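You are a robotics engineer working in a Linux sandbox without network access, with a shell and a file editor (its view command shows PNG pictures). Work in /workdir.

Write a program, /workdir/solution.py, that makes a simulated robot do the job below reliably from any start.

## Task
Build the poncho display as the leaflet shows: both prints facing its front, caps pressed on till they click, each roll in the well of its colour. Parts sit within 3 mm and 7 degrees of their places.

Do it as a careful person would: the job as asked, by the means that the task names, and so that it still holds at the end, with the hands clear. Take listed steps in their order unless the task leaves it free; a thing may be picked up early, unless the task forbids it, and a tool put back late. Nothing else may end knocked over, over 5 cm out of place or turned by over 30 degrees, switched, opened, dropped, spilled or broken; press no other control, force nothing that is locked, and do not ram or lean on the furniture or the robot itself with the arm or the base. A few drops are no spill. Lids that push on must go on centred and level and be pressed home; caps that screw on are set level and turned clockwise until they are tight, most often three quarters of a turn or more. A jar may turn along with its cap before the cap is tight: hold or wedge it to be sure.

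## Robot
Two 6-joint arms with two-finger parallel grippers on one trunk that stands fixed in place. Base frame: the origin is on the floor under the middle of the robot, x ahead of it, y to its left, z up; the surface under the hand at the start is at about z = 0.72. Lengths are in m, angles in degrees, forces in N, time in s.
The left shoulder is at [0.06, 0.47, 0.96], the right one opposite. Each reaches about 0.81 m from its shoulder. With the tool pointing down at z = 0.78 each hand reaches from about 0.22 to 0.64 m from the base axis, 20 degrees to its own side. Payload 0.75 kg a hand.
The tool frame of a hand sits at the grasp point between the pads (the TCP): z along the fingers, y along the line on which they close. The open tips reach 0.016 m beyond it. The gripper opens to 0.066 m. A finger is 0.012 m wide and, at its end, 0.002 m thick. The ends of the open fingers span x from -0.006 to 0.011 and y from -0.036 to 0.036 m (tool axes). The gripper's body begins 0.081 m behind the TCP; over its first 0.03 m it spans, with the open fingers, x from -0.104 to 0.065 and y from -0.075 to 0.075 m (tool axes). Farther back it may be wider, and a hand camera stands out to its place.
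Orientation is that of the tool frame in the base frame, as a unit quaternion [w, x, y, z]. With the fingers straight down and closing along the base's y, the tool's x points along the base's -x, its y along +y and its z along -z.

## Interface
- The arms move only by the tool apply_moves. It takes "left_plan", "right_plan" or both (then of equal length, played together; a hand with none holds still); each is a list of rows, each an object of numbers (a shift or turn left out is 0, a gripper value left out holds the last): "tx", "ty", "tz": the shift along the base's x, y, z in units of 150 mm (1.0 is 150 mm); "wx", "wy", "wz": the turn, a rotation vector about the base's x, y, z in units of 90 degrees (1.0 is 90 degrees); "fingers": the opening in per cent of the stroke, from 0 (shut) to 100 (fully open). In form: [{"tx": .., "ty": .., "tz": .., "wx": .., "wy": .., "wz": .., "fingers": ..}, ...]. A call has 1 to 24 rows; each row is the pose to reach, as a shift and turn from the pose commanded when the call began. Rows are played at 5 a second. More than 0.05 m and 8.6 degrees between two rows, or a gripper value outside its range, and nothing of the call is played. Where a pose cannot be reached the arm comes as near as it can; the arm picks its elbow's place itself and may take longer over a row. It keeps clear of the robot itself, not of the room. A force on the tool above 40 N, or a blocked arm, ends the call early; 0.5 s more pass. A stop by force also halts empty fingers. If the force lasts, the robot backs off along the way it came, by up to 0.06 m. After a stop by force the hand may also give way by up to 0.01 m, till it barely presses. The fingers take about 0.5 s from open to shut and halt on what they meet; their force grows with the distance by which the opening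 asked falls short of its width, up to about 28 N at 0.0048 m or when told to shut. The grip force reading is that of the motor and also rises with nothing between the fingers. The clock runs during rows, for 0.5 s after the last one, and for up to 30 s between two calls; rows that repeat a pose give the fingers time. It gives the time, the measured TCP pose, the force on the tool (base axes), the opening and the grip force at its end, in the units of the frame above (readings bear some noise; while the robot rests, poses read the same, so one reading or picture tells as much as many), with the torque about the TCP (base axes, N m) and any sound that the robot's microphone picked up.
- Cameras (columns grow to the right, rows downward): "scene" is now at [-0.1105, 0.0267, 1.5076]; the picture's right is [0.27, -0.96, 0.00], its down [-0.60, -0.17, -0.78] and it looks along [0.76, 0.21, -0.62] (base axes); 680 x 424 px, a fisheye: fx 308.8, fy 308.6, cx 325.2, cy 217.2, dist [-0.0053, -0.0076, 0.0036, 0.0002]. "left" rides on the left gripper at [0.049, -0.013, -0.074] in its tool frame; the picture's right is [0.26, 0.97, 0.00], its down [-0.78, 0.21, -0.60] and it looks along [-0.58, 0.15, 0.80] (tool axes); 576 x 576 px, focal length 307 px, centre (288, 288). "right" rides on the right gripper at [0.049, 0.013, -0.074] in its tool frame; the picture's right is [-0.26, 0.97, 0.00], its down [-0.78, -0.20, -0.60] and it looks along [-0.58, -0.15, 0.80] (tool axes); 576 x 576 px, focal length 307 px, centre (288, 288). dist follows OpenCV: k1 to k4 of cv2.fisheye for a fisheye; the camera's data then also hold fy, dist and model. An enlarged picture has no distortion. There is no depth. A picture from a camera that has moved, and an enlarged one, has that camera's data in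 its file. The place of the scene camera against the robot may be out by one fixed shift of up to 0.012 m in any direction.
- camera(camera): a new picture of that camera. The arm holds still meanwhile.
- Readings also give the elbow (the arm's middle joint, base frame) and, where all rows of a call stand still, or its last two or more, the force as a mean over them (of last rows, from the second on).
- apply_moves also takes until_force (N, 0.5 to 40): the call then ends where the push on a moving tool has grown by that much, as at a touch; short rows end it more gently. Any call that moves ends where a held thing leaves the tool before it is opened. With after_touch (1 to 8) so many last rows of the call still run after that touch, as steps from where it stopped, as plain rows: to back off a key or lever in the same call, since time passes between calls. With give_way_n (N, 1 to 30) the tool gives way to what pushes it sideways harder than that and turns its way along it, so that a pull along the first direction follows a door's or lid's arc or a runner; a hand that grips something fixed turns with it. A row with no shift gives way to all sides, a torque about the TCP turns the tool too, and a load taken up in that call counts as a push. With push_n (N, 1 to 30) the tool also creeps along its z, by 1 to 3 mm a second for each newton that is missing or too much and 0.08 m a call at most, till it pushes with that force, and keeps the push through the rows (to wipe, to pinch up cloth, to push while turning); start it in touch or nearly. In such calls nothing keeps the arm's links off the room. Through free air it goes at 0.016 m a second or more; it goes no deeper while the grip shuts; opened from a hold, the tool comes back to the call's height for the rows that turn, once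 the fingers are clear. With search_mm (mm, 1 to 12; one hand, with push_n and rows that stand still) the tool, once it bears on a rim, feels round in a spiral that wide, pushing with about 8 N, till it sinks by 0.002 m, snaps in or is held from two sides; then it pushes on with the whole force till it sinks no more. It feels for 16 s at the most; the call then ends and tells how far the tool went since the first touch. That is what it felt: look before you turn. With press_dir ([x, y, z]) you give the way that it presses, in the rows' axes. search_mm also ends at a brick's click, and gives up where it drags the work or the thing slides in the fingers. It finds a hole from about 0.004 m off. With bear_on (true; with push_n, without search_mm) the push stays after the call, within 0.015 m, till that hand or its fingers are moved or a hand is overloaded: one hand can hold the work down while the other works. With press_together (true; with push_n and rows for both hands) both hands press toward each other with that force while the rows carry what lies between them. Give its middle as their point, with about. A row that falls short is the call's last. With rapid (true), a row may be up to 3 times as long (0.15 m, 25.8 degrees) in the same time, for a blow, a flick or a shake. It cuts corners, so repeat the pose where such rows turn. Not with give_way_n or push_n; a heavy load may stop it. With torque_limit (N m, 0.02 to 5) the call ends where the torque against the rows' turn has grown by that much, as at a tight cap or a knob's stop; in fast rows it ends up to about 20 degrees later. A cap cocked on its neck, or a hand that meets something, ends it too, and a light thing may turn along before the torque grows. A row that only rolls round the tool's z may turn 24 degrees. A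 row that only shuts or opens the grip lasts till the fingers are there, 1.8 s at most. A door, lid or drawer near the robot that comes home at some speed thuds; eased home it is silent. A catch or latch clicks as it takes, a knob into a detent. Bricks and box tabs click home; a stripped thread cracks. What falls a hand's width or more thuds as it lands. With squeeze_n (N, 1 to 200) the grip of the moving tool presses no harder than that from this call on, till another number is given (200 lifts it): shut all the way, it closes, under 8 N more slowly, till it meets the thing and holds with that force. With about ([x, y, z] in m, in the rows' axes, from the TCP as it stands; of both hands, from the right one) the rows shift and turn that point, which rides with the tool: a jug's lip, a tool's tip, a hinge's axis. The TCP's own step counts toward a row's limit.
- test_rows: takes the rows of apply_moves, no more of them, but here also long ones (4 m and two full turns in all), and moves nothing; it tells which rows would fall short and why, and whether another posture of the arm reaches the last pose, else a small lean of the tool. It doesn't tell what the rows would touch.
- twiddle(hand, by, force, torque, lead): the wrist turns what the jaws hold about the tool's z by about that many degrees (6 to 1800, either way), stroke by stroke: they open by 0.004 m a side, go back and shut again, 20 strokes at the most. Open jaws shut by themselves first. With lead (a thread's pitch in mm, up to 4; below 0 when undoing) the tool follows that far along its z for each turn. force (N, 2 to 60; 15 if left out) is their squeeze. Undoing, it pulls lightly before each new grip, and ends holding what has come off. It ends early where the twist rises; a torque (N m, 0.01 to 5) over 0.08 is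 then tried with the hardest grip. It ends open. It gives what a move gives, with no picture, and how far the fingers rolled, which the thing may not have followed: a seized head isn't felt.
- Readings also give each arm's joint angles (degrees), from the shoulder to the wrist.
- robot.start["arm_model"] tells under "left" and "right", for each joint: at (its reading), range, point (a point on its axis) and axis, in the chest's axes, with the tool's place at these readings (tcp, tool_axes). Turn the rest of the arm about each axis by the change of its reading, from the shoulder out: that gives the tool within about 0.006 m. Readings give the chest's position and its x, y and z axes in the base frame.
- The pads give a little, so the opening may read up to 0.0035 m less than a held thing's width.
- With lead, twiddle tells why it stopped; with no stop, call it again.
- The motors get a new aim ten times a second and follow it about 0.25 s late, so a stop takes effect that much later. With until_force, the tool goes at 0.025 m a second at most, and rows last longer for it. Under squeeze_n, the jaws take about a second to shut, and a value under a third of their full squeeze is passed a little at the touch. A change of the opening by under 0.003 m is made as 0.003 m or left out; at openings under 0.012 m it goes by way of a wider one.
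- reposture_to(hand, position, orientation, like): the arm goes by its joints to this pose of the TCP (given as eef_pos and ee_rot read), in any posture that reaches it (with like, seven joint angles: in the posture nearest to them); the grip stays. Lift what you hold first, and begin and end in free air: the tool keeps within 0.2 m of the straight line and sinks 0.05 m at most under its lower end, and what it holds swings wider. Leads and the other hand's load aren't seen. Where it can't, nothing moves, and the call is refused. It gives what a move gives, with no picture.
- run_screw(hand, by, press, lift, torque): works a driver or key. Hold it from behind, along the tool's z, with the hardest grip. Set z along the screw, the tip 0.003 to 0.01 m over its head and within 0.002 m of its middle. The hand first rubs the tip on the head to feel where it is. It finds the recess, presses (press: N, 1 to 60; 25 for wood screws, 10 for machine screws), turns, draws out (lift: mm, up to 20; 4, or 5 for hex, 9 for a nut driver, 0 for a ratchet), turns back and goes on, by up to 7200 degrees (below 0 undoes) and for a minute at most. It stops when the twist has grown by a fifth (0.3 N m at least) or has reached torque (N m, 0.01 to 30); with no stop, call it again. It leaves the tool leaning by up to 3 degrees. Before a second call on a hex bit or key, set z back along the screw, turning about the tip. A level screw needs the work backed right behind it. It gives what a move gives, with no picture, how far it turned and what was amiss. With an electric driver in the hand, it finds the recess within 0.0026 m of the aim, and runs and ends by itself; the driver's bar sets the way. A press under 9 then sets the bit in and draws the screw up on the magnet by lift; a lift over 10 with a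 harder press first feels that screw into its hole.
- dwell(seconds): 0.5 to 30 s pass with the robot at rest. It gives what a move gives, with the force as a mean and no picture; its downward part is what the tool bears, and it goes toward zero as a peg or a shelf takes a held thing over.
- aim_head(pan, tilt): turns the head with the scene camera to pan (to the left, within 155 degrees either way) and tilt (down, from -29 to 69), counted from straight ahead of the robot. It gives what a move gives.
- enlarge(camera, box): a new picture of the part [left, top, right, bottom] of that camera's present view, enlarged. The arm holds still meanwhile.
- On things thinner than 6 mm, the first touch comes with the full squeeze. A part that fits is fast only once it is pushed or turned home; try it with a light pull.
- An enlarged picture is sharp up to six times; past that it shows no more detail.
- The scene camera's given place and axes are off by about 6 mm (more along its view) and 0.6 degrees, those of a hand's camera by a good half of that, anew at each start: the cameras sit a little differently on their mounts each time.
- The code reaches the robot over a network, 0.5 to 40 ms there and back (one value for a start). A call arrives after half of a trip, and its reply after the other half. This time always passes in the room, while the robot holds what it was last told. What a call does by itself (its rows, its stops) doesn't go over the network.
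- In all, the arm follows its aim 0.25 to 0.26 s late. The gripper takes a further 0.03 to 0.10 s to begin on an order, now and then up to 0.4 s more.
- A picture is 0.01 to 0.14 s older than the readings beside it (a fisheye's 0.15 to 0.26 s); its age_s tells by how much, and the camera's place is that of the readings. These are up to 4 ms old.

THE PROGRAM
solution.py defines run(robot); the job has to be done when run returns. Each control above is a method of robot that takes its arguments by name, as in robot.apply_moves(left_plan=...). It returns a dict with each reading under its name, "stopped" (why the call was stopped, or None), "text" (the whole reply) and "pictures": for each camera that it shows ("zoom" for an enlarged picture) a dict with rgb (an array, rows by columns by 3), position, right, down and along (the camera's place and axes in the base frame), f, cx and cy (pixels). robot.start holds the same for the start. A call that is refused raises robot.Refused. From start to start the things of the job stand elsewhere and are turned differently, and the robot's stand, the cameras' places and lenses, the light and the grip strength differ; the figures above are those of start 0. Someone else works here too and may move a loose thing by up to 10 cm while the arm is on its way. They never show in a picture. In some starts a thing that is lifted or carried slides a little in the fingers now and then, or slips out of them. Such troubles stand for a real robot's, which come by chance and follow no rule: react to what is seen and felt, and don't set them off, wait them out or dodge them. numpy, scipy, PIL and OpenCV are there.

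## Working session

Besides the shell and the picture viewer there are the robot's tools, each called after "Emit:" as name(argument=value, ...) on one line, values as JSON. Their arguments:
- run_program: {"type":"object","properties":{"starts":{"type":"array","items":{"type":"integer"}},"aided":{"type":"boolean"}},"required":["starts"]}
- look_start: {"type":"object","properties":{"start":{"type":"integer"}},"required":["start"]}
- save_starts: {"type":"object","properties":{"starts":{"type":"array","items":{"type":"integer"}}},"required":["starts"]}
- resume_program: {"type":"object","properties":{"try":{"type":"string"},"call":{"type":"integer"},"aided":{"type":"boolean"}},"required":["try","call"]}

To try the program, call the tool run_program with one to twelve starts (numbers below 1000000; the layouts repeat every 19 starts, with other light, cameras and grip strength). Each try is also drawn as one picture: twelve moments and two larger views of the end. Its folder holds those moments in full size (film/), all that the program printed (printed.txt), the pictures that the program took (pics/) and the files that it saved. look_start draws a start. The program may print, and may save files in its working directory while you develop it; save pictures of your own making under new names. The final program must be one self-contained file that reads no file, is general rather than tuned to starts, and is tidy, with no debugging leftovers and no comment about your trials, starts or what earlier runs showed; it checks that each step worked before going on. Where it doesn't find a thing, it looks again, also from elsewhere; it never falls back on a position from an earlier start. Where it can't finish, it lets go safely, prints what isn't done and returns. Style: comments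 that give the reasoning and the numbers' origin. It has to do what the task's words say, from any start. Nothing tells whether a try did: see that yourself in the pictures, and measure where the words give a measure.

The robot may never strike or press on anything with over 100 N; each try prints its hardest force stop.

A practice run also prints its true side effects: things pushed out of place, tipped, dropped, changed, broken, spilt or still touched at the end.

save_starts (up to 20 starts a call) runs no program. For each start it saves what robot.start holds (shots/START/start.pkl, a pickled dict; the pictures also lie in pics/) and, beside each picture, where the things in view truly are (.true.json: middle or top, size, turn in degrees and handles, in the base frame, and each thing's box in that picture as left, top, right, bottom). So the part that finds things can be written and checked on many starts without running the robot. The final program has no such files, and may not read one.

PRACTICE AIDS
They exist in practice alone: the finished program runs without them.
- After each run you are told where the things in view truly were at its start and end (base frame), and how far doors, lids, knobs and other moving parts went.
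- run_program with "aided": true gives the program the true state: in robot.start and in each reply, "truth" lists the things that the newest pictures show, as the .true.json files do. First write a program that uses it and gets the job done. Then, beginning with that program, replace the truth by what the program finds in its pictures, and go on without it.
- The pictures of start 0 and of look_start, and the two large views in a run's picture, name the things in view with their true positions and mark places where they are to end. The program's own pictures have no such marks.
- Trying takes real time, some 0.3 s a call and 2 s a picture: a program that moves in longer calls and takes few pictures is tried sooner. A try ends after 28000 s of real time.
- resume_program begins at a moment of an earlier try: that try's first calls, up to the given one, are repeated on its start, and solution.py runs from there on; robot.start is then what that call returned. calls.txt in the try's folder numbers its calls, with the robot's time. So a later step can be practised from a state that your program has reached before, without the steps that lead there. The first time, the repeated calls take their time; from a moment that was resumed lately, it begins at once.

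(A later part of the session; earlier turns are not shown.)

```bash
cd /workdir; cat src/i_fitting.py src/j_job.py
```

```text
# ------------------------------------------------------------------- fitting parts together

@dataclass
class Tuck:
    """A way into a close fit: tipped, a part's low corner finds the hole and then its walls.

    The walls hold the part while it is set upright, so the arm needs to be true only to 2 mm.
    All but the last two figures are pairs, for the part's x and y."""
    corner: np.ndarray              # of the foot
    tilt: np.ndarray                # degrees by which the top leans that way
    inset: np.ndarray               # how far short of the wall the corner comes down
    beyond: np.ndarray              # how far past the wall the soft arm is then sent
    sink: float                     # how far below the rim it is sent meanwhile
    hover: float                    # how far above the rim it starts

    def pose(self, height, across=(-1, -1), tipped=(1, 1)):
        """The part against the rim: across runs from the inset (-1) to beyond the wall (1)."""
        side = np.multiply(across, np.where(np.greater(across, 0), self.beyond, self.inset))
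        x, y = np.radians(self.tilt * tipped)
        return pose(spin([-y, x, 0]), np.r_[self.corner + side, height]) @ shift(*-self.corner)

    def poses(self):
        """One for each row: down, then to the wall and upright, first in x and then in y."""
        state, rows = np.array([self.hover, -1, -1, 1, 1]), []

        def go(count, **changes):
            end = np.array([changes.get(name, value) for name, value in zip(('z', 'x', 'y', 'tip_x', 'tip_y'), state)])
            rows.extend(np.linspace(state, end, count + 1)[1:])
            state[:] = end

        go(round((self.hover + self.sink) / 0.002), z=-self.sink)
        for axis, tilt in zip('xy', self.tilt):
            if tilt:
                go(5, **{axis: 1})
                go(int(abs(tilt) / 1.6) + 3, **{'tip_' + axis: 0})
        go(4, z=-self.sink - 0.003, x=0.3, y=0.3)
        return np.array([self.pose(row[0], row[1:3], row[3:]) for row in rows])


def mirrored(corner, tilt, inset, beyond, sink, hover=7):
    """The tuck toward each corner; lengths are given in millimetres."""
    signs = itertools.product(*[(1, -1) if each else (1,) for each in tilt])
    return [Tuck(np.multiply(corner, sign) * MM, np.multiply(tilt, sign), np.multiply(inset, sign) * MM,
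                 np.multiply(beyond, sign) * MM, sink * MM, hover * MM) for sign in signs]


TUCKS = {
    POST: mirrored((11, 11), (10, 10), (3, 3), (3.5, 3.5), 4.5),
    # The sign starts clear of the pegs, and 5 degrees keep its other corner so; the posts give way to it.
    SIGN: mirrored((136, 0), (5, 0), (3, 0), (2, 0), 8, hover=15),
    STRIP: mirrored((100, 2.5), (1, 15), (2, 1.8), (3, 4.5), 3),
    ROLL: mirrored((19, 0), (8, 0), (3, 0), (3.5, 0), 5) + mirrored((0, 19), (0, 8), (0, 3), (0, 3.5), 5),
}
# Where the hand cannot get lower, these may be let go so far above their seats and slide down.
# The second figure is the height that costs as much as a slight strain.
RELEASES = {ROLL: (np.array([0, 0.012]), 0.008), SIGN: (np.linspace(0, 0.06, 5), 0.025)}


def berth_in_hole(part, rim, depth, turns):
    """The berth in a hole, from the part's pose with its foot at the rim."""
    heights, scale = RELEASES.get(part.shape, (np.zeros(1), 1))
    seats = (shift(z=heights - depth)[:, None] @ rim @ turns).reshape(-1, 4, 4)
    return Berth(seats, rim[2, 3] + TUCKS[part.shape][0].hover + 0.007, np.repeat((heights / scale) ** 2, len(turns)))


def presses():
    """Tool poses in a cap's frame in which the ends of both fingers bear on its cone."""
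    (wide, low), (narrow, high) = CAP_OUTLINE[1:3]
    flank, leans = (wide - narrow) / (high - low), np.array([0, 10, 20, 30] * 2)
    # A pad cuts the cone in a hyperbola; the finger's end touches that where their slopes agree.
    slope = flank * np.tan(leans * DEG)
    x = -ASTRIDE / 2 * slope / np.sqrt(1 - slope ** 2)
    z = low + (wide - np.hypot(x, ASTRIDE / 2)) / flank
    return shift(x, 0, z) @ attitude(0, leans, np.arange(8) > 3) @ shift(-0.0025, 0, -TIP), (leans / 15) ** 2


ASTRIDE = 0.018     # the jaws' opening for pressing on a cap's cone
UNCLICKED = 0.0015  # a cap that has found the peg rests this far above its seat
DOWN = np.array([0, 0, -1.0])


class Fitter(Handler):
    """Puts held parts into their holes and onto their pegs."""

    def tucks_for(self, part, rim):
        """The tucks that the hand and the part have room for, the easiest first."""
        arm, tucks, grip = self.holder(part), TUCKS[part.shape], inverse(part.local)
        frames = np.array([rim @ tuck.pose(0, (0, 0)) for tuck in tucks])
        joints, span = joints_for(arm.hand, frames @ grip)
        obstacles = self.planner.obstacles(but=part)
        costs = strain(joints, span) + beyond(-arm_gaps(arm.hand, joints, arm.width, obstacles), -0.012, 0.003)
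        if part.shape is SIGN:
            # A touch at the end that is nearer to the grip would add to the twist of its weight.
            costs += [1.5 * (tuck.corner[0] * grip[0, 3] > 0) for tuck in tucks]
        else:
            others = [(solid, 0) for other in self.scene.parts[1:] if other.known and other is not part
                      for solid in other.solids()]
            costs += beyond(-gaps(frames, part.shape.solids, others), -0.008, 0.002)
        return [tucks[k] for k in np.argsort(costs) if costs[k] < costs.min() + 3] or tucks

    @staticmethod
    def foot_in(frame, part):
        corners = part.shape.solids[0].corners
        return carry(inverse(frame) @ part.world(), corners[corners[:, 2] < MM])

    def height_over(self, part, frame):
        """Of the highest point of a part's foot over the origin of a frame."""
        return self.foot_in(frame, part)[:, 2].max()

    def hover(self, part, rim, tuck, targets):
        """Holds a part where a tuck starts, and does so again if it is not where it was believed."""
        for _ in range(3):
            self.move_part(part, [rim() @ tuck.pose(tuck.hover + above) for above in (0.005, 0)], free=False)
            believed = self.foot_in(rim(), part)
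            # One that has slid down unseen stands on something, which keeps the hand up.
            if believed[:, 2].min() > tuck.hover + 0.004 or self.measure(part, targets) > 0.012:
                raise Trouble(f'the {part.name} has slid in the fingers')
            if np.abs(self.foot_in(rim(), part) - believed).max() < 0.003:
                return
            self.move_part(part, [shift(z=0.008) @ part.world()], free=False)

    def tuck_in(self, part, rim, depth, targets):
        """Puts a held part into its hole; rim() gives its upright pose with the foot at the rim."""
        arm, tucks = self.holder(part), self.tucks_for(part, rim())
        for attempt in range(4):
            tuck = tucks[attempt // 2 % len(tucks)]
            self.hover(part, rim, tuck, targets)
            arm.run(arm.path_through(rim() @ tuck.poses() @ inverse(part.local)))
            if part.shape in PLATES:
                # With one end on the rim, a plate turns in the fingers and the arm cannot tell.
                self.measure(part, targets)
            if part.shape is STRIP and -0.002 <= self.height_over(part, rim()) < 0.005:
                # It has missed the slot's end: slid to and fro, it drops in.
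                self.rock(part, rim() @ shift(z=-0.003), (0.006, 0.0025), 1.5)
                self.measure(part, targets)
            if self.height_over(part, rim()) < -0.002 and self.push_home(part, rim, depth, targets):
                return
            lift = tuck.hover + 0.005 - self.foot_in(rim(), part)[:, 2].min()
            self.move_part(part, [shift(z=lift) @ part.world()], free=False)
        raise Trouble(f'the {part.name} does not go in')

    def push_home(self, part, rim, depth, targets):
        """Tells whether a part that seems to have entered its hole goes far enough down to be let go."""
        # How far the hand can follow it depends on the grip as it is by now.
        berth = berth_in_hole(part, rim(), depth, AS_IT_IS[None])
        costs = self.planner.costs(self.holder(part), part, berth, inverse(part.local)[None])[:, 0]
        depth = rim()[2, 3] - berth.seats[costs.argmin() if np.isfinite(costs.min()) else -1][2, 3]
        # A short push first: a long one on a part that stands on the rim would twist it out of the grip.
        if not self.push_down(part, rim() @ shift(z=-min(depth, 0.008))):
            return False
        for _ in range(2):
            self.push_down(part, rim() @ shift(z=-depth))
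            self.measure(part, targets)
            if not 0.003 < self.height_over(part, rim()) + depth < depth - 0.004:
                break
        return self.height_over(part, rim()) + depth < max(0.004, 0.25 * depth)

    def push_down(self, part, seat):
        """Slides a part down its hole to a seat, rocking it if it sticks."""
        self.move_part(part, [shift(z=-0.002) @ seat], 0.2, free=False)
        for force in (3, 6):
            if self.height_over(part, seat) >= 0.0025:
                self.rock(part, shift(z=-0.002) @ seat, (0.003, 0.003), force)
        return self.height_over(part, seat) < 0.003

    def rock(self, part, frame, reach, force):
        """Leads a part twice round a pose, out to a reach in its x and y and back, pressing it down."""
        arm, angles = self.holder(part), np.linspace(0, 4 * np.pi, 20)
        swell = np.sin(angles / 4)
        frames = frame @ shift(reach[0] * swell * np.cos(angles), reach[1] * swell * np.sin(angles))
        arm.run(arm.path_through(frames @ inverse(part.local)), forces=np.outer(np.minimum(2 * swell, 1), force * DOWN))

    def set_on_peg(self, cap, post, spot):
        """Pecks for the peg: a cap that misses it stops some 6 mm higher than one that finds it.

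        Sliding it about would not help, as the post's top would go along within its play."""
        aside = np.array([(0, 0), (0, 0), (0, 0), (1, 0), (-1, 0), (0, 1), (0, -1), (0, 0)]) * 1.5 * MM
        for attempt, (x, y) in enumerate(aside):
            def over(height):
                return post.world() @ spot @ shift(x, y, height)

            self.move_part(cap, [over(PEG_HIGH + 0.012)], free=False)
            if attempt % 2 == 0:
                self.move_part(cap, [over(PEG_HIGH + 0.005)], 0.1, free=False)
                self.measure(cap, [post], [over(0)[:3, 3]])
            self.move_part(cap, [over(PEG_HIGH + 0.0015)], 0.1, free=False)
            self.move_part(cap, [over(0.001)], 0.05, free=False)
            if self.height_over(cap, over(0)) < 0.0055:
                # The cap may have slid in the fingers instead.
                self.measure(cap, [post], [over(0)[:3, 3]])
            if self.height_over(cap, over(0)) < 0.0055 or self.has_clicked():
                return self.let_go(cap, post.world() @ spot @ shift(z=UNCLICKED), post)
        raise Trouble('the cap does not find the peg')

    def has_clicked(self):
        return any(word in arm.heard for arm in self.scene.arms for word in ('snap', 'click'))

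    def forget_sounds(self):
        for arm in self.scene.arms:
            arm.heard = ''

    def press_on(self, cap):
        """Presses a cap home. That takes some 12 N, about what would slide it through a grip."""
        (tools, liking), choices = presses(), []
        berth = Berth(cap.world() @ ALL_ROUND, cap.world()[2, 3] + 0.025, kind='rest')
        for arm in self.scene.arms:
            poses = berth.seats[:, None] @ tools
            way = np.abs(arm.joints_for(poses) - arm.joints.true()).max(-1)
            costs = self.planner.costs(arm, cap, berth, tools) + liking + way
            choices.append((costs.min(), arm, poses.reshape(-1, 4, 4)[costs.argmin()]))
        cost, arm, tool = min(choices, key=lambda choice: choice[0])
        if np.isinf(cost):
            raise Trouble('no hand can press on the cap')
        self.travel(arm, arm.joints_for(tool @ shift(z=-BACK)), CAP.opening)
        views = self.views_of(arm, cap.corners())
        self.locate([cap.parent] if cap.parent else [], views)
        self.check(cap, views, WOBBLED)
        tool = shift(*(cap.world() - berth.seats[0])[:3, 3]) @ tool
        arm.glide([shift(z=0.015) @ tool], opening=ASTRIDE)
        arm.glide([tool], 0.15, free=False)
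        goal, force = arm.joints_for(tool), 0
        # It clicks a millimetre short of its seat. Fingers that sink by 8 mm have slid off the cone.
        while force < (15 if self.has_clicked() else 22) and arm.tool.world()[2, 3] > tool[2, 3] - 0.008:
            arm.run([goal] * 3, forces=np.outer(force + np.arange(1, 4), DOWN))
            force += 3
        # The jaws open as the push ends, or the robot would take the cap for a thing that it has lost.
        with suppress(Trouble):
            arm.run([goal] * 3, ASTRIDE + 0.004, np.outer((0.5 * force, 0.15 * force, 0), DOWN))
        arm.glide([shift(z=0.035) @ tool], 0.3, CAP.opening, free=False)


# --------------------------------------------------------------------------------- the job

# Seats in the plinth's frame; the grooves face each other. PEG is a cap's seat in a post's frame.
POST_SEATS = [shift(*socket) @ turn_z(180 * k) for k, socket in enumerate(SOCKETS)]
SIGN_SEAT = shift(y=SOCKETS[0][1], z=SOCKETS[0][2] + GROOVE_FLOOR)
STRIP_SEAT, ROLL_SEATS = shift(*SLOT), [shift(*well) for well in WELLS]
PEG = shift(PEG_X, 0, POST_HIGH)


class Job(Fitter):
    """The leaflet's steps. Each starts from how things are, so that it can simply be tried again."""

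    def __init__(self, robot):
        super().__init__(robot)
        self.seats = {}             # of the parts that are in place, in the plinth's frame
        self.slides, self.rolls = 0, []

    def nearest(self, parts, place):
        """Of two parts that are alike, the one to use for a place."""
        return min((part for part in parts if part not in self.seats), key=lambda part: (
            not self.holder(part), not part.known, np.linalg.norm(part.world()[:3, 3] - place)))

    def sits(self, part, seat, above=0.003):
        """The task's 3 mm and 7 degrees. Sideways a hole leaves less, but a picture may be 2 mm off.

        Along a plate it may be off by more, as the ends are hidden."""
        error = inverse(self.scene.plinth.world() @ seat) @ part.world()
        middle = np.array([[0, 0, part.shape.high / 2]])
        x, y, z = (carry(error, middle) - middle)[0] * (0.5 if part.shape in PLATES else 1, 1, 1)
        angle = tilt_of(error) if part.shape.outline else apart(AS_IT_IS, error)[1] / DEG
        return part.known and not self.holder(part) and -0.01 < z < above and np.hypot(x, y) < 0.005 and angle < 7

    def accept(self, part, seat):
        plinth = self.scene.plinth
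        if not self.sits(part, seat):
            raise Trouble(f'the {part.name} does not sit right')
        # Nothing sinks below its seat; a picture that says so is wrong.
        sunk = max(((plinth.world() @ seat) - part.world())[2, 3], 0)
        if part.parent is None or sunk > MM:
            part.put(shift(z=sunk) @ part.world(), WOBBLED, plinth)
        self.seats[part] = seat

    def posts_in_order(self):
        return sorted(self.scene.posts, key=lambda post: self.seats[post][0, 3])

    def read_wells(self):
        self.require(self.scene.plinth)
        for arm in self.scene.arms:
            self.park(arm)
        self.rolls = self.scene.well_colours()

    def burden(self, place):
        """How hard the work is with the plinth in some place.

        The strip counts on its own: it has to be taken from beside the sign, and its slot may be far off."""
        scene, cost = self.scene, remoteness(place) + (wrapped(yaw_of(place) - 90, 180) / 10) ** 2
        if scene.strip in self.seats or not scene.strip.known:
            return cost
        with scene.belief.supposing():
            scene.plinth.local = place
            for part, seat in zip([scene.sign, *scene.posts, *scene.caps], [SIGN_SEAT, *POST_SEATS, *POST_SEATS @ PEG]):
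                part.put(place @ seat, WOBBLED)
            strip = self.planner.cost_without(self.planner.neighbour(scene.strip), scene.strip,
                                              self.berth_in_plinth(scene.strip, STRIP_SEAT))
        # Up to 9 is what two easy grips cost.
        return cost + 0.3 * np.clip(strip - 9, 0, 80)

    def place_plinth(self):
        """Brings the plinth within easy reach. Each further slide has to bring more than the one before."""
        while self.slides < 5:
            least, goal = self.burden(self.scene.plinth.world()) - 0.4 * (1 + self.slides), None
            for place in self.planner.plinth_places():
                if remoteness(place) > least:
                    break
                if (burden := self.burden(place)) < least:
                    least, goal = burden, place
            if goal is None:
                break
            self.slides += 1
            self.slide_plinth(goal)

    def berth_in_plinth(self, part, seat):
        rim = self.scene.plinth.world() @ shift(z=-seat[2, 3]) @ seat
        return berth_in_hole(part, rim, -seat[2, 3], part.shape.spins)

    def fit_into_plinth(self, part, seat):
        plinth = self.scene.plinth
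        if not self.sits(part, seat):
            chosen = self.bring(part, self.berth_in_plinth(part, seat))
            rim = shift(*seat[:2, 3]) @ turn_z(yaw_of(inverse(plinth.world()) @ chosen) if part.shape.outline
                                               else yaw_of(seat))
            self.tuck_in(part, lambda: plinth.world() @ rim, -seat[2, 3], [plinth])
            self.let_go(part, plinth.world() @ shift(z=seat[2, 3]) @ rim, plinth)
        self.accept(part, seat)

    def fit_post(self, socket):
        seat = POST_SEATS[socket]
        self.fit_into_plinth(self.nearest(self.scene.posts, (self.scene.plinth.world() @ seat)[:3, 3]), seat)

    def fit_sign(self):
        sign, plinth, posts, depth = self.scene.sign, self.scene.plinth, self.posts_in_order(), POST_HIGH - GROOVE_FLOOR

        def rim():
            tops = np.array([carry(post.world(), np.array([[0, 0, POST_HIGH]]))[0] for post in posts])
            return shift(*tops.mean(0)) @ turn_z(np.degrees(np.arctan2(*(tops[1] - tops[0])[1::-1])))

        if not self.sits(sign, SIGN_SEAT):
            self.bring(sign, berth_in_hole(sign, rim(), depth, AS_IT_IS[None]))
            self.tuck_in(sign, rim, depth, posts)
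            self.let_go(sign, plinth.world() @ SIGN_SEAT, plinth)
        self.accept(sign, SIGN_SEAT)

    def fit_cap(self, socket):
        plinth, post = self.scene.plinth, self.posts_in_order()[socket]
        top = post.world() @ PEG
        cap = self.nearest(self.scene.caps, top[:3, 3])

        def on_peg():
            return self.sits(cap, inverse(plinth.world()) @ post.world() @ PEG, above=0.006)

        if not on_peg():
            seat = self.bring(cap, Berth(top @ ALL_ROUND, top[2, 3] + PEG_HIGH + 0.014))
            self.forget_sounds()
            self.set_on_peg(cap, post, PEG @ inverse(top) @ seat)
        if not on_peg():
            raise Trouble('the cap does not sit on the peg')
        self.press_on(cap)
        if not self.has_clicked():
            cap.lose()
            raise Trouble('the cap does not click')
        self.forget_sounds()
        cap.put(post.world() @ PEG, WOBBLED, post)
        self.seats[cap] = self.seats[post] @ PEG

    def fit_strip(self):
        self.fit_into_plinth(self.scene.strip, STRIP_SEAT)

    def fit_roll(self, well):
        self.fit_into_plinth(self.rolls[well], ROLL_SEATS[well])

    def order_of_wells(self):
        """Each hand fills its wells toward its own side, so that no roll stands in its way."""
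        def rank(well):
            roll, seat = self.rolls[well], ROLL_SEATS[well]
            arm = self.planner.leg(roll, self.berth_in_plinth(roll, seat)).last_arm if roll.known else None
            side = SIDE[arm.hand] if arm else 1
            return side, side * (self.scene.plinth.world() @ seat)[1, 3]

        return sorted(range(len(WELLS)), key=rank)

    def stages(self):
        """Lists of tasks; those of one list may be done in any order, but all before the next list."""
        yield [(self.survey,)]
        yield [(self.read_wells,)]
        yield [(self.calibrate, arm) for arm in self.scene.arms]
        yield [(self.place_plinth,)]
        # Posts and caps lie to the right; their far places are filled first.
        order = 1 if self.scene.plinth.world()[1, 0] < 0 else -1
        yield [(self.fit_post, socket) for socket in range(2)[::order]]
        yield [(self.fit_sign,)]
        yield [(self.fit_cap, socket) for socket in range(2)[::order]]
        yield [(self.fit_strip,)]
        yield [(self.place_plinth,)]
        yield [(self.fit_roll, well) for well in self.order_of_wells()]

    def attempt(self, task, *arguments):
        """Tries a task up to six times, each time after a look at how things are now."""
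        for tries in range(6):
            try:
                if self.scene.stands:
                    self.audit()
                if tries in (2, 4):
                    # A new grip may do better; a plate, though, would fall over when let go.
                    self.free_hands(but=[self.scene.sign, self.scene.strip])
                task(*arguments)
                return True
            except (Trouble, ValueError, self.scene.robot.Refused) as trouble:
                print(f'{task.__name__}: {trouble}')
                self.back_out()
        return False

    def withdraw(self):
        self.free_hands()
        for arm in self.scene.arms:
            self.park(arm)

    def inspect(self):
        """Looks at the finished display, as far as the head sees it."""
        view = self.scene.view(np.vstack([part.corners() for part in (self.scene.plinth, *self.seats)]))
        self.locate([self.scene.plinth], [view])
        for part, seat in list(self.seats.items()):
            if self.sight(part, [view], WOBBLED) < 0 and self.sight(part, doubt=WOBBLED) < 0 or not self.sits(part, seat):
                del self.seats[part]

    def work_through(self, stage):
        """A task that fails gets a second turn after the others, which may have made room for it."""
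        for _ in range(2):
            pending = []
            for task in stage:
                if not self.attempt(*task):
                    pending.append(task)
                    if not self.scene.stands or not self.attempt(self.withdraw):
                        return False
            stage = pending
        return not stage

    def build(self):
        for stage in self.stages():
            if not self.work_through(stage):
                break
        if self.scene.stands and self.attempt(self.withdraw):
            self.attempt(self.inspect)
        undone = [part.name for part in self.scene.parts[1:] if part not in self.seats]
        print('Not in place: ' + ', '.join(undone) if undone else 'The display is built.')


def run(robot):
    Job(robot).build()
```

```bash
cd /workdir; cat src/a_geometry.py src/b_shapes.py
```

```text
"""Builds the poncho display in the leaflet's order: posts, sign, caps, strip, rolls.

The arms are soft and their readings are degrees off, while the fits have half a millimetre of
play. So one Kalman filter holds the errors of the arms and cameras together with the poses of
all parts, and is fed by matching the parts' edges in the pictures. A planner picks hand and
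grip for each part, and sets a part down for a new grip where no single grip will do.

Lengths are in metres. Poses are 4 x 4 matrices; a small change of pose is a twist, a shift
followed by a rotation vector. Angles are in radians, but for the turn_* helpers and leans.
"""
import itertools
from contextlib import contextmanager, suppress
from dataclasses import dataclass, field
from functools import cached_property, partial

import cv2
import numpy as np
from scipy.optimize import linear_sum_assignment
from scipy.sparse.csgraph import dijkstra
from scipy.spatial import ConvexHull
from scipy.spatial.transform import Rotation

MM = 0.001
DEG = np.pi / 180


class Trouble(Exception):
    """A step did not work out; the text says what was seen or felt."""


# ---------------------------------------------------------------------------------- poses

def spin(vector):
    vector = np.asarray(vector, float)
    return Rotation.from_rotvec(vector.reshape(-1, 3)).as_matrix().reshape(vector.shape + (3,))


def pose(rotation, place):
    rotation, place = np.asarray(rotation, float), np.asarray(place, float)
    result = np.zeros(np.broadcast_shapes(rotation.shape[:-2], place.shape[:-1]) + (4, 4))
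    result[..., :3, :3], result[..., :3, 3], result[..., 3, 3] = rotation, place, 1
    return result


def shift(x=0.0, y=0.0, z=0.0):
    return pose(np.eye(3), np.stack(np.broadcast_arrays(x, y, z), -1))


def turn(axis, degrees):
    return pose(spin(np.multiply.outer(np.radians(degrees), axis)), np.zeros(3))


def turn_x(degrees):
    return turn((1, 0, 0), degrees)


def turn_y(degrees):
    return turn((0, 1, 0), degrees)


def turn_z(degrees):
    return turn((0, 0, 1), degrees)


def inverse(frame):
    back = np.swapaxes(frame[..., :3, :3], -1, -2)
    return pose(back, -(back @ frame[..., :3, 3:])[..., 0])


def carry(frame, points):
    """The points, given in a frame (or in each of a stack of frames), in that frame's parent."""
    return points @ np.swapaxes(frame[..., :3, :3], -1, -2) + frame[..., None, :3, 3]


def twist(change):
    return pose(spin(change[..., 3:]), change[..., :3])


def untwist(frame):
    turns = Rotation.from_matrix(frame[..., :3, :3].reshape(-1, 3, 3)).as_rotvec()
    return np.concatenate([frame[..., :3, 3], turns.reshape(frame.shape[:-2] + (3,))], -1)


def adjoint(frame):
    """Takes a twist given in a frame to that frame's parent."""
    rotation, result = frame[:3, :3], np.zeros((6, 6))
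    result[:3, :3] = result[3:, 3:] = rotation
    result[:3, 3:] = np.cross(frame[:3, 3], rotation.T).T
    return result


def wrench(point, force):
    return np.r_[force, np.cross(point, force)]


def apart(first, second):
    """Distance and angle between two poses."""
    change = untwist(inverse(first) @ second)
    return np.linalg.norm(change[..., :3], axis=-1), np.linalg.norm(change[..., 3:], axis=-1)


def between(first, second, shares):
    """Poses on the straight way from one pose to another."""
    return first @ twist(np.multiply.outer(shares, untwist(inverse(first) @ second)))


def yaw_of(frame):
    return np.degrees(np.arctan2(frame[1, 0], frame[0, 0]))


def tilt_of(frame):
    return np.degrees(np.arccos(np.clip(frame[2, 2], -1, 1)))


def wrapped(degrees, period=360):
    return (degrees + period / 2) % period - period / 2


def unit(vectors):
    return vectors / (np.linalg.norm(vectors, axis=-1, keepdims=True) + 1e-12)


def spread(shifts, turns):
    """Covariance of a pose from standard deviations in millimetres and degrees."""
    return np.diag(np.r_[np.ones(3) * shifts * MM, np.ones(3) * turns * DEG] ** 2)


# --------------------------------------------------------------------------------- solids

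@dataclass
class Solid:
    """A convex body, for telling what hides what and what would touch what."""
    corners: np.ndarray
    planes: np.ndarray

    @classmethod
    def around(cls, points):
        points = np.array(points, float)
        hull = ConvexHull(points)
        return cls(points[hull.vertices], np.unique(hull.equations.round(6), axis=0))

    def at(self, frame):
        return Solid(carry(frame, self.corners), self.planes @ inverse(frame))

    def hides(self, eye, points, grown):
        """Which of the points the body, grown by a margin, hides from an eye."""
        start = self.planes[:, :3] @ eye + self.planes[:, 3] - grown
        rate = self.planes[:, :3] @ (points - eye).T
        share = -start[:, None] / np.where(np.abs(rate) < 1e-12, 1e-12, rate)
        enters = np.where(rate < 0, share, 0).max(0)
        leaves = np.where(rate < 0, 1, share).min(0)
        return np.maximum(enters, 0) < np.minimum(leaves, 1)

    @cached_property
    def wire(self):
        """Points along the edges, at most 8 mm apart, with the corners among them."""
        on_planes = (np.abs(self.planes[:, :3] @ self.corners.T + self.planes[:, 3:]) < 1e-5).astype(int)
        ends = self.corners[np.argwhere(np.triu(on_planes.T @ on_planes, 1) >= 2)]
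        return np.vstack([self.corners] + [np.linspace(a, b, int(np.linalg.norm(a - b) / 0.008) + 2)[1:-1]
                                           for a, b in ends])


def block(xs, ys, zs):
    return Solid.around(list(itertools.product(xs, ys, zs)))


def round_solid(outline, sides=12):
    """A body of revolution about z from (radius, height) pairs."""
    angles = np.arange(sides) * 2 * np.pi / sides
    return Solid.around([(r * np.cos(a), r * np.sin(a), z) for r, z in outline for a in angles])


def both(value):
    return -value, value


# ------------------------------------------------------------------------------- the arms

# Link lengths and joint ranges as robot.start["arm_model"] gives them; its third joint is fixed.
SIDE = {'left': 1, 'right': -1}
UPPER_ARM = np.array([0.05955, 0.0, 0.3])
FOREARM, HAND = 0.3, 0.19974
LOWEST = np.radians([-175, -104, 2, -175, 0, -175])
HIGHEST = np.radians([175, 70, 178, 175, 126, 175])


def shoulder(hand):
    return np.array([0.06, 0.47 * SIDE[hand], 0.96])


def links(hand, joints):
    """The frame after each of the six joints; the last one is the tool's."""
    q, sign = np.degrees(np.moveaxis(joints, -1, 0)), -SIDE[hand]
    steps = [shift(*shoulder(hand)) @ turn_z(sign * q[0]), turn_y(q[1]),
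             shift(*UPPER_ARM) @ turn_y(q[2]), turn_z(sign * q[3]),
             shift(z=FOREARM) @ turn_y(q[4]), turn_z(sign * q[5]) @ shift(z=HAND)]
    return list(itertools.accumulate(steps, np.matmul))


def tool_at(hand, joints):
    return links(hand, joints)[-1]


def jacobian(hand, joints):
    """The twist of the tool, in the base frame, for a turn of each joint."""
    frames, sign = links(hand, joints), -SIDE[hand]
    axes = [sign * f[:3, 2] if k in (0, 3, 5) else f[:3, 1] for k, f in enumerate(frames)]
    return np.array([np.r_[np.cross(f[:3, 3], axis), axis] for f, axis in zip(frames, axes)]).T


def joints_for(hand, tool):
    """The joints for a tool pose (elbow up, wrist bent forward) and the shoulder-to-wrist span."""
    wrist = tool[..., :3, 3] - HAND * tool[..., :3, 2] - shoulder(hand)
    span, upper = np.linalg.norm(wrist, axis=-1), np.linalg.norm(UPPER_ARM)
    crank = np.arctan2(UPPER_ARM[0], UPPER_ARM[2])
    bend = np.arccos(np.clip((span ** 2 - upper ** 2 - FOREARM ** 2) / (2 * upper * FOREARM), -1, 1))
    swing = np.arctan2(wrist[..., 1], wrist[..., 0])
    lift = (np.arctan2(np.hypot(wrist[..., 0], wrist[..., 1]), wrist[..., 2]) - crank
            - np.arctan2(FOREARM * np.sin(bend), upper + FOREARM * np.cos(bend)))
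    rest = inverse(turn_z(swing / DEG) @ turn_y((lift + bend + crank) / DEG)) @ tool
    sign = -SIDE[hand]
    return np.stack([sign * swing, lift, bend + crank,
                     sign * np.arctan2(rest[..., 1, 2], rest[..., 0, 2]),
                     np.arccos(np.clip(rest[..., 2, 2], -1, 1)),
                     sign * np.arctan2(rest[..., 2, 1], -rest[..., 2, 0])], -1), span


def attitude(heading, lean, rolled=False):
    """The tool leaning from straight down toward a heading, its jaws level.

    The hand camera is on the lower side, or on the upper one if the tool is rolled over."""
    return turn_z(heading) @ turn_y(180 - np.asarray(lean)) @ turn_z(180 * np.asarray(rolled))


# The gripper in the tool frame: the task's figures, and the rest as the scene camera shows it.
STROKE, TIP = 0.066, 0.016
FINGER = Solid.around([(x, y, z) for xs, thick, z in (((-0.006, 0.011), 0.003, TIP),
                                                      ((-0.020, 0.030), 0.033, -0.055),
                                                      ((-0.020, 0.030), 0.036, -0.081))
                       for x in xs for y in (0, thick)])
MIRROR = np.diag([1.0, -1.0, 1.0, 1.0])
HOUSING = [
    Solid.around([(x, y, z) for z in (-0.081, -0.105) for wide, long in ((0.02, 0.075), (0.032, 0.04))
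                  for x in both(wide) for y in both(long)]),
    block((0.030, 0.068), both(0.026), (-0.066, -0.100)),
    Solid.around([(x, y, z) for x, z in ((-0.104, -0.091), (-0.114, -0.118), (-0.075, -0.138), (-0.03, -0.138),
                                         (-0.03, -0.095)) for y in both(0.024)]),
    block(both(0.038), both(0.04), (-0.105, -0.23)),
]
UPPER_SOLID = block((-0.035, 0.095), both(0.04), (-0.03, 0.33))
FORE_SOLID = block(both(0.032), both(0.036), (0.0, 0.31))
# The robot's own platform, and the turrets that the arms stand on.
TRUNK = [block((-0.4, 0.184), both(0.62), (0.5, 0.833))] + [
    block((-0.04, 0.15), (0.37 * side, 0.57 * side), (0.8, 1.0)) for side in SIDE.values()]


def fingers(opening):
    return [FINGER.at(side @ shift(y=opening / 2)) for side in (np.eye(4), MIRROR)]


# ------------------------------------------------------------------------------ the parts

# All sizes are measured on the parts. The board's top is the floor that everything stands on.
BOARD_TOP, TABLE_TOP, PLINTH_HIGH = 0.729, 0.720, 0.040
# In the plinth's frame: origin in the middle of its top, x along it, the front toward -y.
SOCKETS = [(x, 0.050, -0.020) for x in both(0.140)]
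WELLS = [(0.05 * k - 0.125, -0.012, -0.020) for k in range(6)]
SLOT = (0.0, -0.058, -0.012)
# In a post's frame: origin in the middle of its foot, the groove toward +x.
POST_HIGH, GROOVE_FLOOR, PEG_X, PEG_HIGH = 0.158, 0.020, -0.002, 0.009

# Hue, its tolerance, and the ranges of saturation and brightness with the board's grey as 1.
# In bright light the warm colours lose red, which shifts them toward green.
COLOURS = {
    'grey': (0, 400, (-1, 0.17), (0.62, 1.45)),
    'pale': (0, 400, (-1, 0.3), (0.6, 9)),
    'teal': (174, 16, (0.28, 0.75), (0.25, 2.0)),
    'cream': (0, 400, (-1, 0.26), (1.05, 9)),
    'wood': (39, 15, (0.15, 0.52), (0.8, 9)),
    'ochre': (42, 9, (0.5, 0.92), (0.25, 2.2)),
    'red': (0, 13, (0.45, 2), (0.5, 9)),
    'orange': (28, 11, (0.45, 2), (0.7, 9)),
    'yellow': (62, 20, (0.4, 2), (0.8, 9)),
    'green': (127, 24, (0.35, 2), (0.4, 9)),
    'blue': (220, 18, (0.4, 2), (0.4, 9)),
    'purple': (272, 24, (0.35, 2), (0.4, 9)),
}
ROLL_COLOURS = ['red', 'orange', 'yellow', 'green', 'blue', 'purple']
AS_IT_IS, ALL_ROUND = np.eye(4), turn_z(np.arange(0, 360, 15))


def line(*corners, step=0.003):
    """Samples along a chain of straight edges, as rows of point and direction."""
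    rows = []
    for start, end in itertools.pairwise(np.array(corners, float)):
        length = np.linalg.norm(end - start)
        count = max(2, int(length / step))
        # The last millimetres are left out: at a corner the next edge blurs this one.
        shares = 0.5 + ((np.arange(count) + 0.5) / count - 0.5) * max(0.5, 1 - 0.003 / length)
        rows.append(np.c_[start + np.outer(shares, end - start), np.tile(unit(end - start), (count, 1))])
    return np.vstack(rows)


def rectangle(x, y, z, long, wide, step=0.003):
    return line(*[(x + a * long / 2, y + b * wide / 2, z)
                  for a, b in ((-1, -1), (1, -1), (1, 1), (-1, 1), (-1, -1))], step=step)


def box_edges(long, wide, low, high, step=0.003):
    return np.vstack([rectangle(0, 0, z, long, wide, step) for z in (low, high)] + [
        line((x, y, low), (x, y, high), step=step) for x in both(long / 2) for y in both(wide / 2)])


def circle(x, y, z, radius, count=36):
    a = np.arange(count) * 2 * np.pi / count
    return np.c_[x + radius * np.cos(a), y + radius * np.sin(a), 0 * a + z, -np.sin(a), np.cos(a), 0 * a]


def lattice(xs, ys, zs):
    return np.array(list(itertools.product(xs, ys, zs)), float)


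@dataclass(eq=False)
class Shape:
    """One kind of part, with its origin in the middle of its foot and z up."""
    solids: list
    creases: np.ndarray             # sharp edges
    coloured: np.ndarray            # points that show the part's colour from any side
    outline: tuple = ()             # (radius, height) along a round part's wall
    width: float = 0.0              # between the jaws
    opening: float = 0.0            # of the jaws on the way to and from it
    cramped: float = 0.0            # by this much less in its place, for want of room
    high: float = 0.0
    stand: list = field(default_factory=list)   # what holds it on the board
    sure: float = 0.5               # the share of its edges that a picture has to show

    @property
    def spins(self):
        """The turns about its axis that make no difference."""
        return ALL_ROUND if self.outline else AS_IT_IS[None]

    def edges(self, eye):
        """The creases, and the contour that a round wall shows to an eye in the part's frame."""
        if not self.outline:
            return self.creases
        wall = line(*[(r, 0, z) for r, z in self.outline], step=0.002)
        r, z, out, up = wall[:, 0], wall[:, 2], wall[:, 5], -wall[:, 3]
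        cosine = (r - up * (eye[2] - z) / np.maximum(out, 1e-6)) / max(np.hypot(*eye[:2]), 1e-6)
        rows = [self.creases]
        for side in (-1, 1):
            a = np.arctan2(eye[1], eye[0]) + side * np.arccos(np.clip(cosine, -1, 1))
            points = np.c_[r * np.cos(a), r * np.sin(a), z]
            normals = np.c_[out * np.cos(a), out * np.sin(a), up]
            rows.append(np.c_[points, unit(np.cross(normals, points - eye))][np.abs(cosine) < 0.97])
        return np.vstack(rows)


def plate(long, high, feet, colour_heights):
    """A 5 mm plate along x with its print toward -y, between two pairs of blocks."""
    return Shape([block(both(long / 2), both(0.0025), (0, high))], box_edges(long, 0.005, 0, high),
                 lattice(np.linspace(-0.45, 0.45, 13) * long, [0], colour_heights),
                 width=0.005, opening=0.026, cramped=0.006, high=high,
                 stand=[block((x - 0.009, x + 0.009), both(0.02), (0, 0.018)) for x in both(feet)])


def post_edges():
    half, lip, flare, back = 0.011, 0.00315, 0.006, 0.003
    rows = [rectangle(0, 0, 0, 0.022, 0.022), circle(PEG_X, 0, POST_HIGH + PEG_HIGH, 0.0026, 10),
            line(*[(x, y, POST_HIGH) for x, y in ((half, flare), (half, half), (-half, half), (-half, -half),
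                                                  (half, -half), (half, -flare))], step=0.002),
            line((back, -half, POST_HIGH), (back, half, POST_HIGH), step=0.002)]
    rows += [line((x, y, 0), (x, y, POST_HIGH), step=0.005) for x in both(half) for y in both(half)]
    for side in (-1, 1):
        rows += [line((half, side * lip, GROOVE_FLOOR), (half, side * lip, POST_HIGH - 0.007), step=0.005),
                 line((half, side * lip, POST_HIGH - 0.007), (half, side * flare, POST_HIGH),
                      (back, side * flare, POST_HIGH), step=0.002)]
    return np.vstack(rows)


BOARD = Shape([block(both(0.42), both(0.17), (-0.009, 0))], rectangle(0, 0, 0, 0.84, 0.34, 0.008),
              lattice(np.linspace(-0.4, 0.4, 11), np.linspace(-0.15, 0.15, 5), [0]))
PLINTH = Shape(
    [block(both(0.165), both(0.072), (-0.028, 0))],
    np.vstack([box_edges(0.330, 0.144, -0.028, 0, 0.006), rectangle(*SLOT[:2], 0, 0.202, 0.0058, 0.005)]
              + [circle(x, y, 0, 0.0244, 28) for x, y, _ in WELLS]
              + [rectangle(x, y, 0, 0.0228, 0.0228, 0.002) for x, y, _ in SOCKETS]),
    lattice(np.linspace(-0.155, 0.155, 12), (-0.045, 0.025, 0.067), [0]),
    sure=0.75)      # a shift by one well leaves two thirds of its edges in place
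SIGN = plate(0.272, 0.136, 0.085, (0.025, 0.045, 0.128))
STRIP = plate(0.200, 0.040, 0.070, (0.010, 0.031))
POST = Shape([block(both(0.011), both(0.011), (0, POST_HIGH)),
              round_solid([(0.004, POST_HIGH), (0.0026, POST_HIGH + PEG_HIGH)], 8).at(shift(PEG_X))],
             post_edges(), lattice(both(0.007), both(0.007), np.linspace(0.03, 0.155, 8)),
             width=0.022, opening=0.046, high=POST_HIGH + PEG_HIGH,
             stand=[block(both(0.019), both(0.019), (0, 0.018))])
CAP_OUTLINE = [(0.0155, 0), (0.0155, 0.012), (0.005, 0.026), (0.001, 0.034)]
ON_CONE = 123       # the tilt in degrees of a cap that lies on its cone
CAP = Shape([round_solid(CAP_OUTLINE[:2]), round_solid([(0.011, 0.012), CAP_OUTLINE[-1]], 8)],
            np.vstack([circle(0, 0, z, radius) for radius, z in CAP_OUTLINE[:2]]),
            np.vstack([circle(0, 0, 0.006, 0.011, 10)[:, :3], lattice([0], [0], (0.008, 0.015, 0.022))]),
            outline=CAP_OUTLINE, width=0.031, opening=0.054, high=0.034)
# A roll's top is rounded off; the label's two borders are its only sharp edges.
ROLL_OUTLINE = [(0.019, 0)] + [(0.0122 + 0.0068 * np.cos(a), 0.0882 + 0.0068 * np.sin(a))
                               for a in np.radians(np.arange(0, 91, 9))]
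ROLL = Shape([round_solid(ROLL_OUTLINE[:2] + ROLL_OUTLINE[-1:])],
             np.vstack([circle(0, 0, z, 0.0192) for z in (0.040, 0.070)]),
             np.vstack([circle(0, 0, z, 0.012, 8)[:, :3] for z in (0.010, 0.026, 0.078, 0.090)]),
             outline=ROLL_OUTLINE, width=0.038, opening=0.058, cramped=0.008, high=0.095,
             stand=[round_solid([(0.026, 0), (0.026, 0.010)])])
PLATES = (SIGN, STRIP)
```

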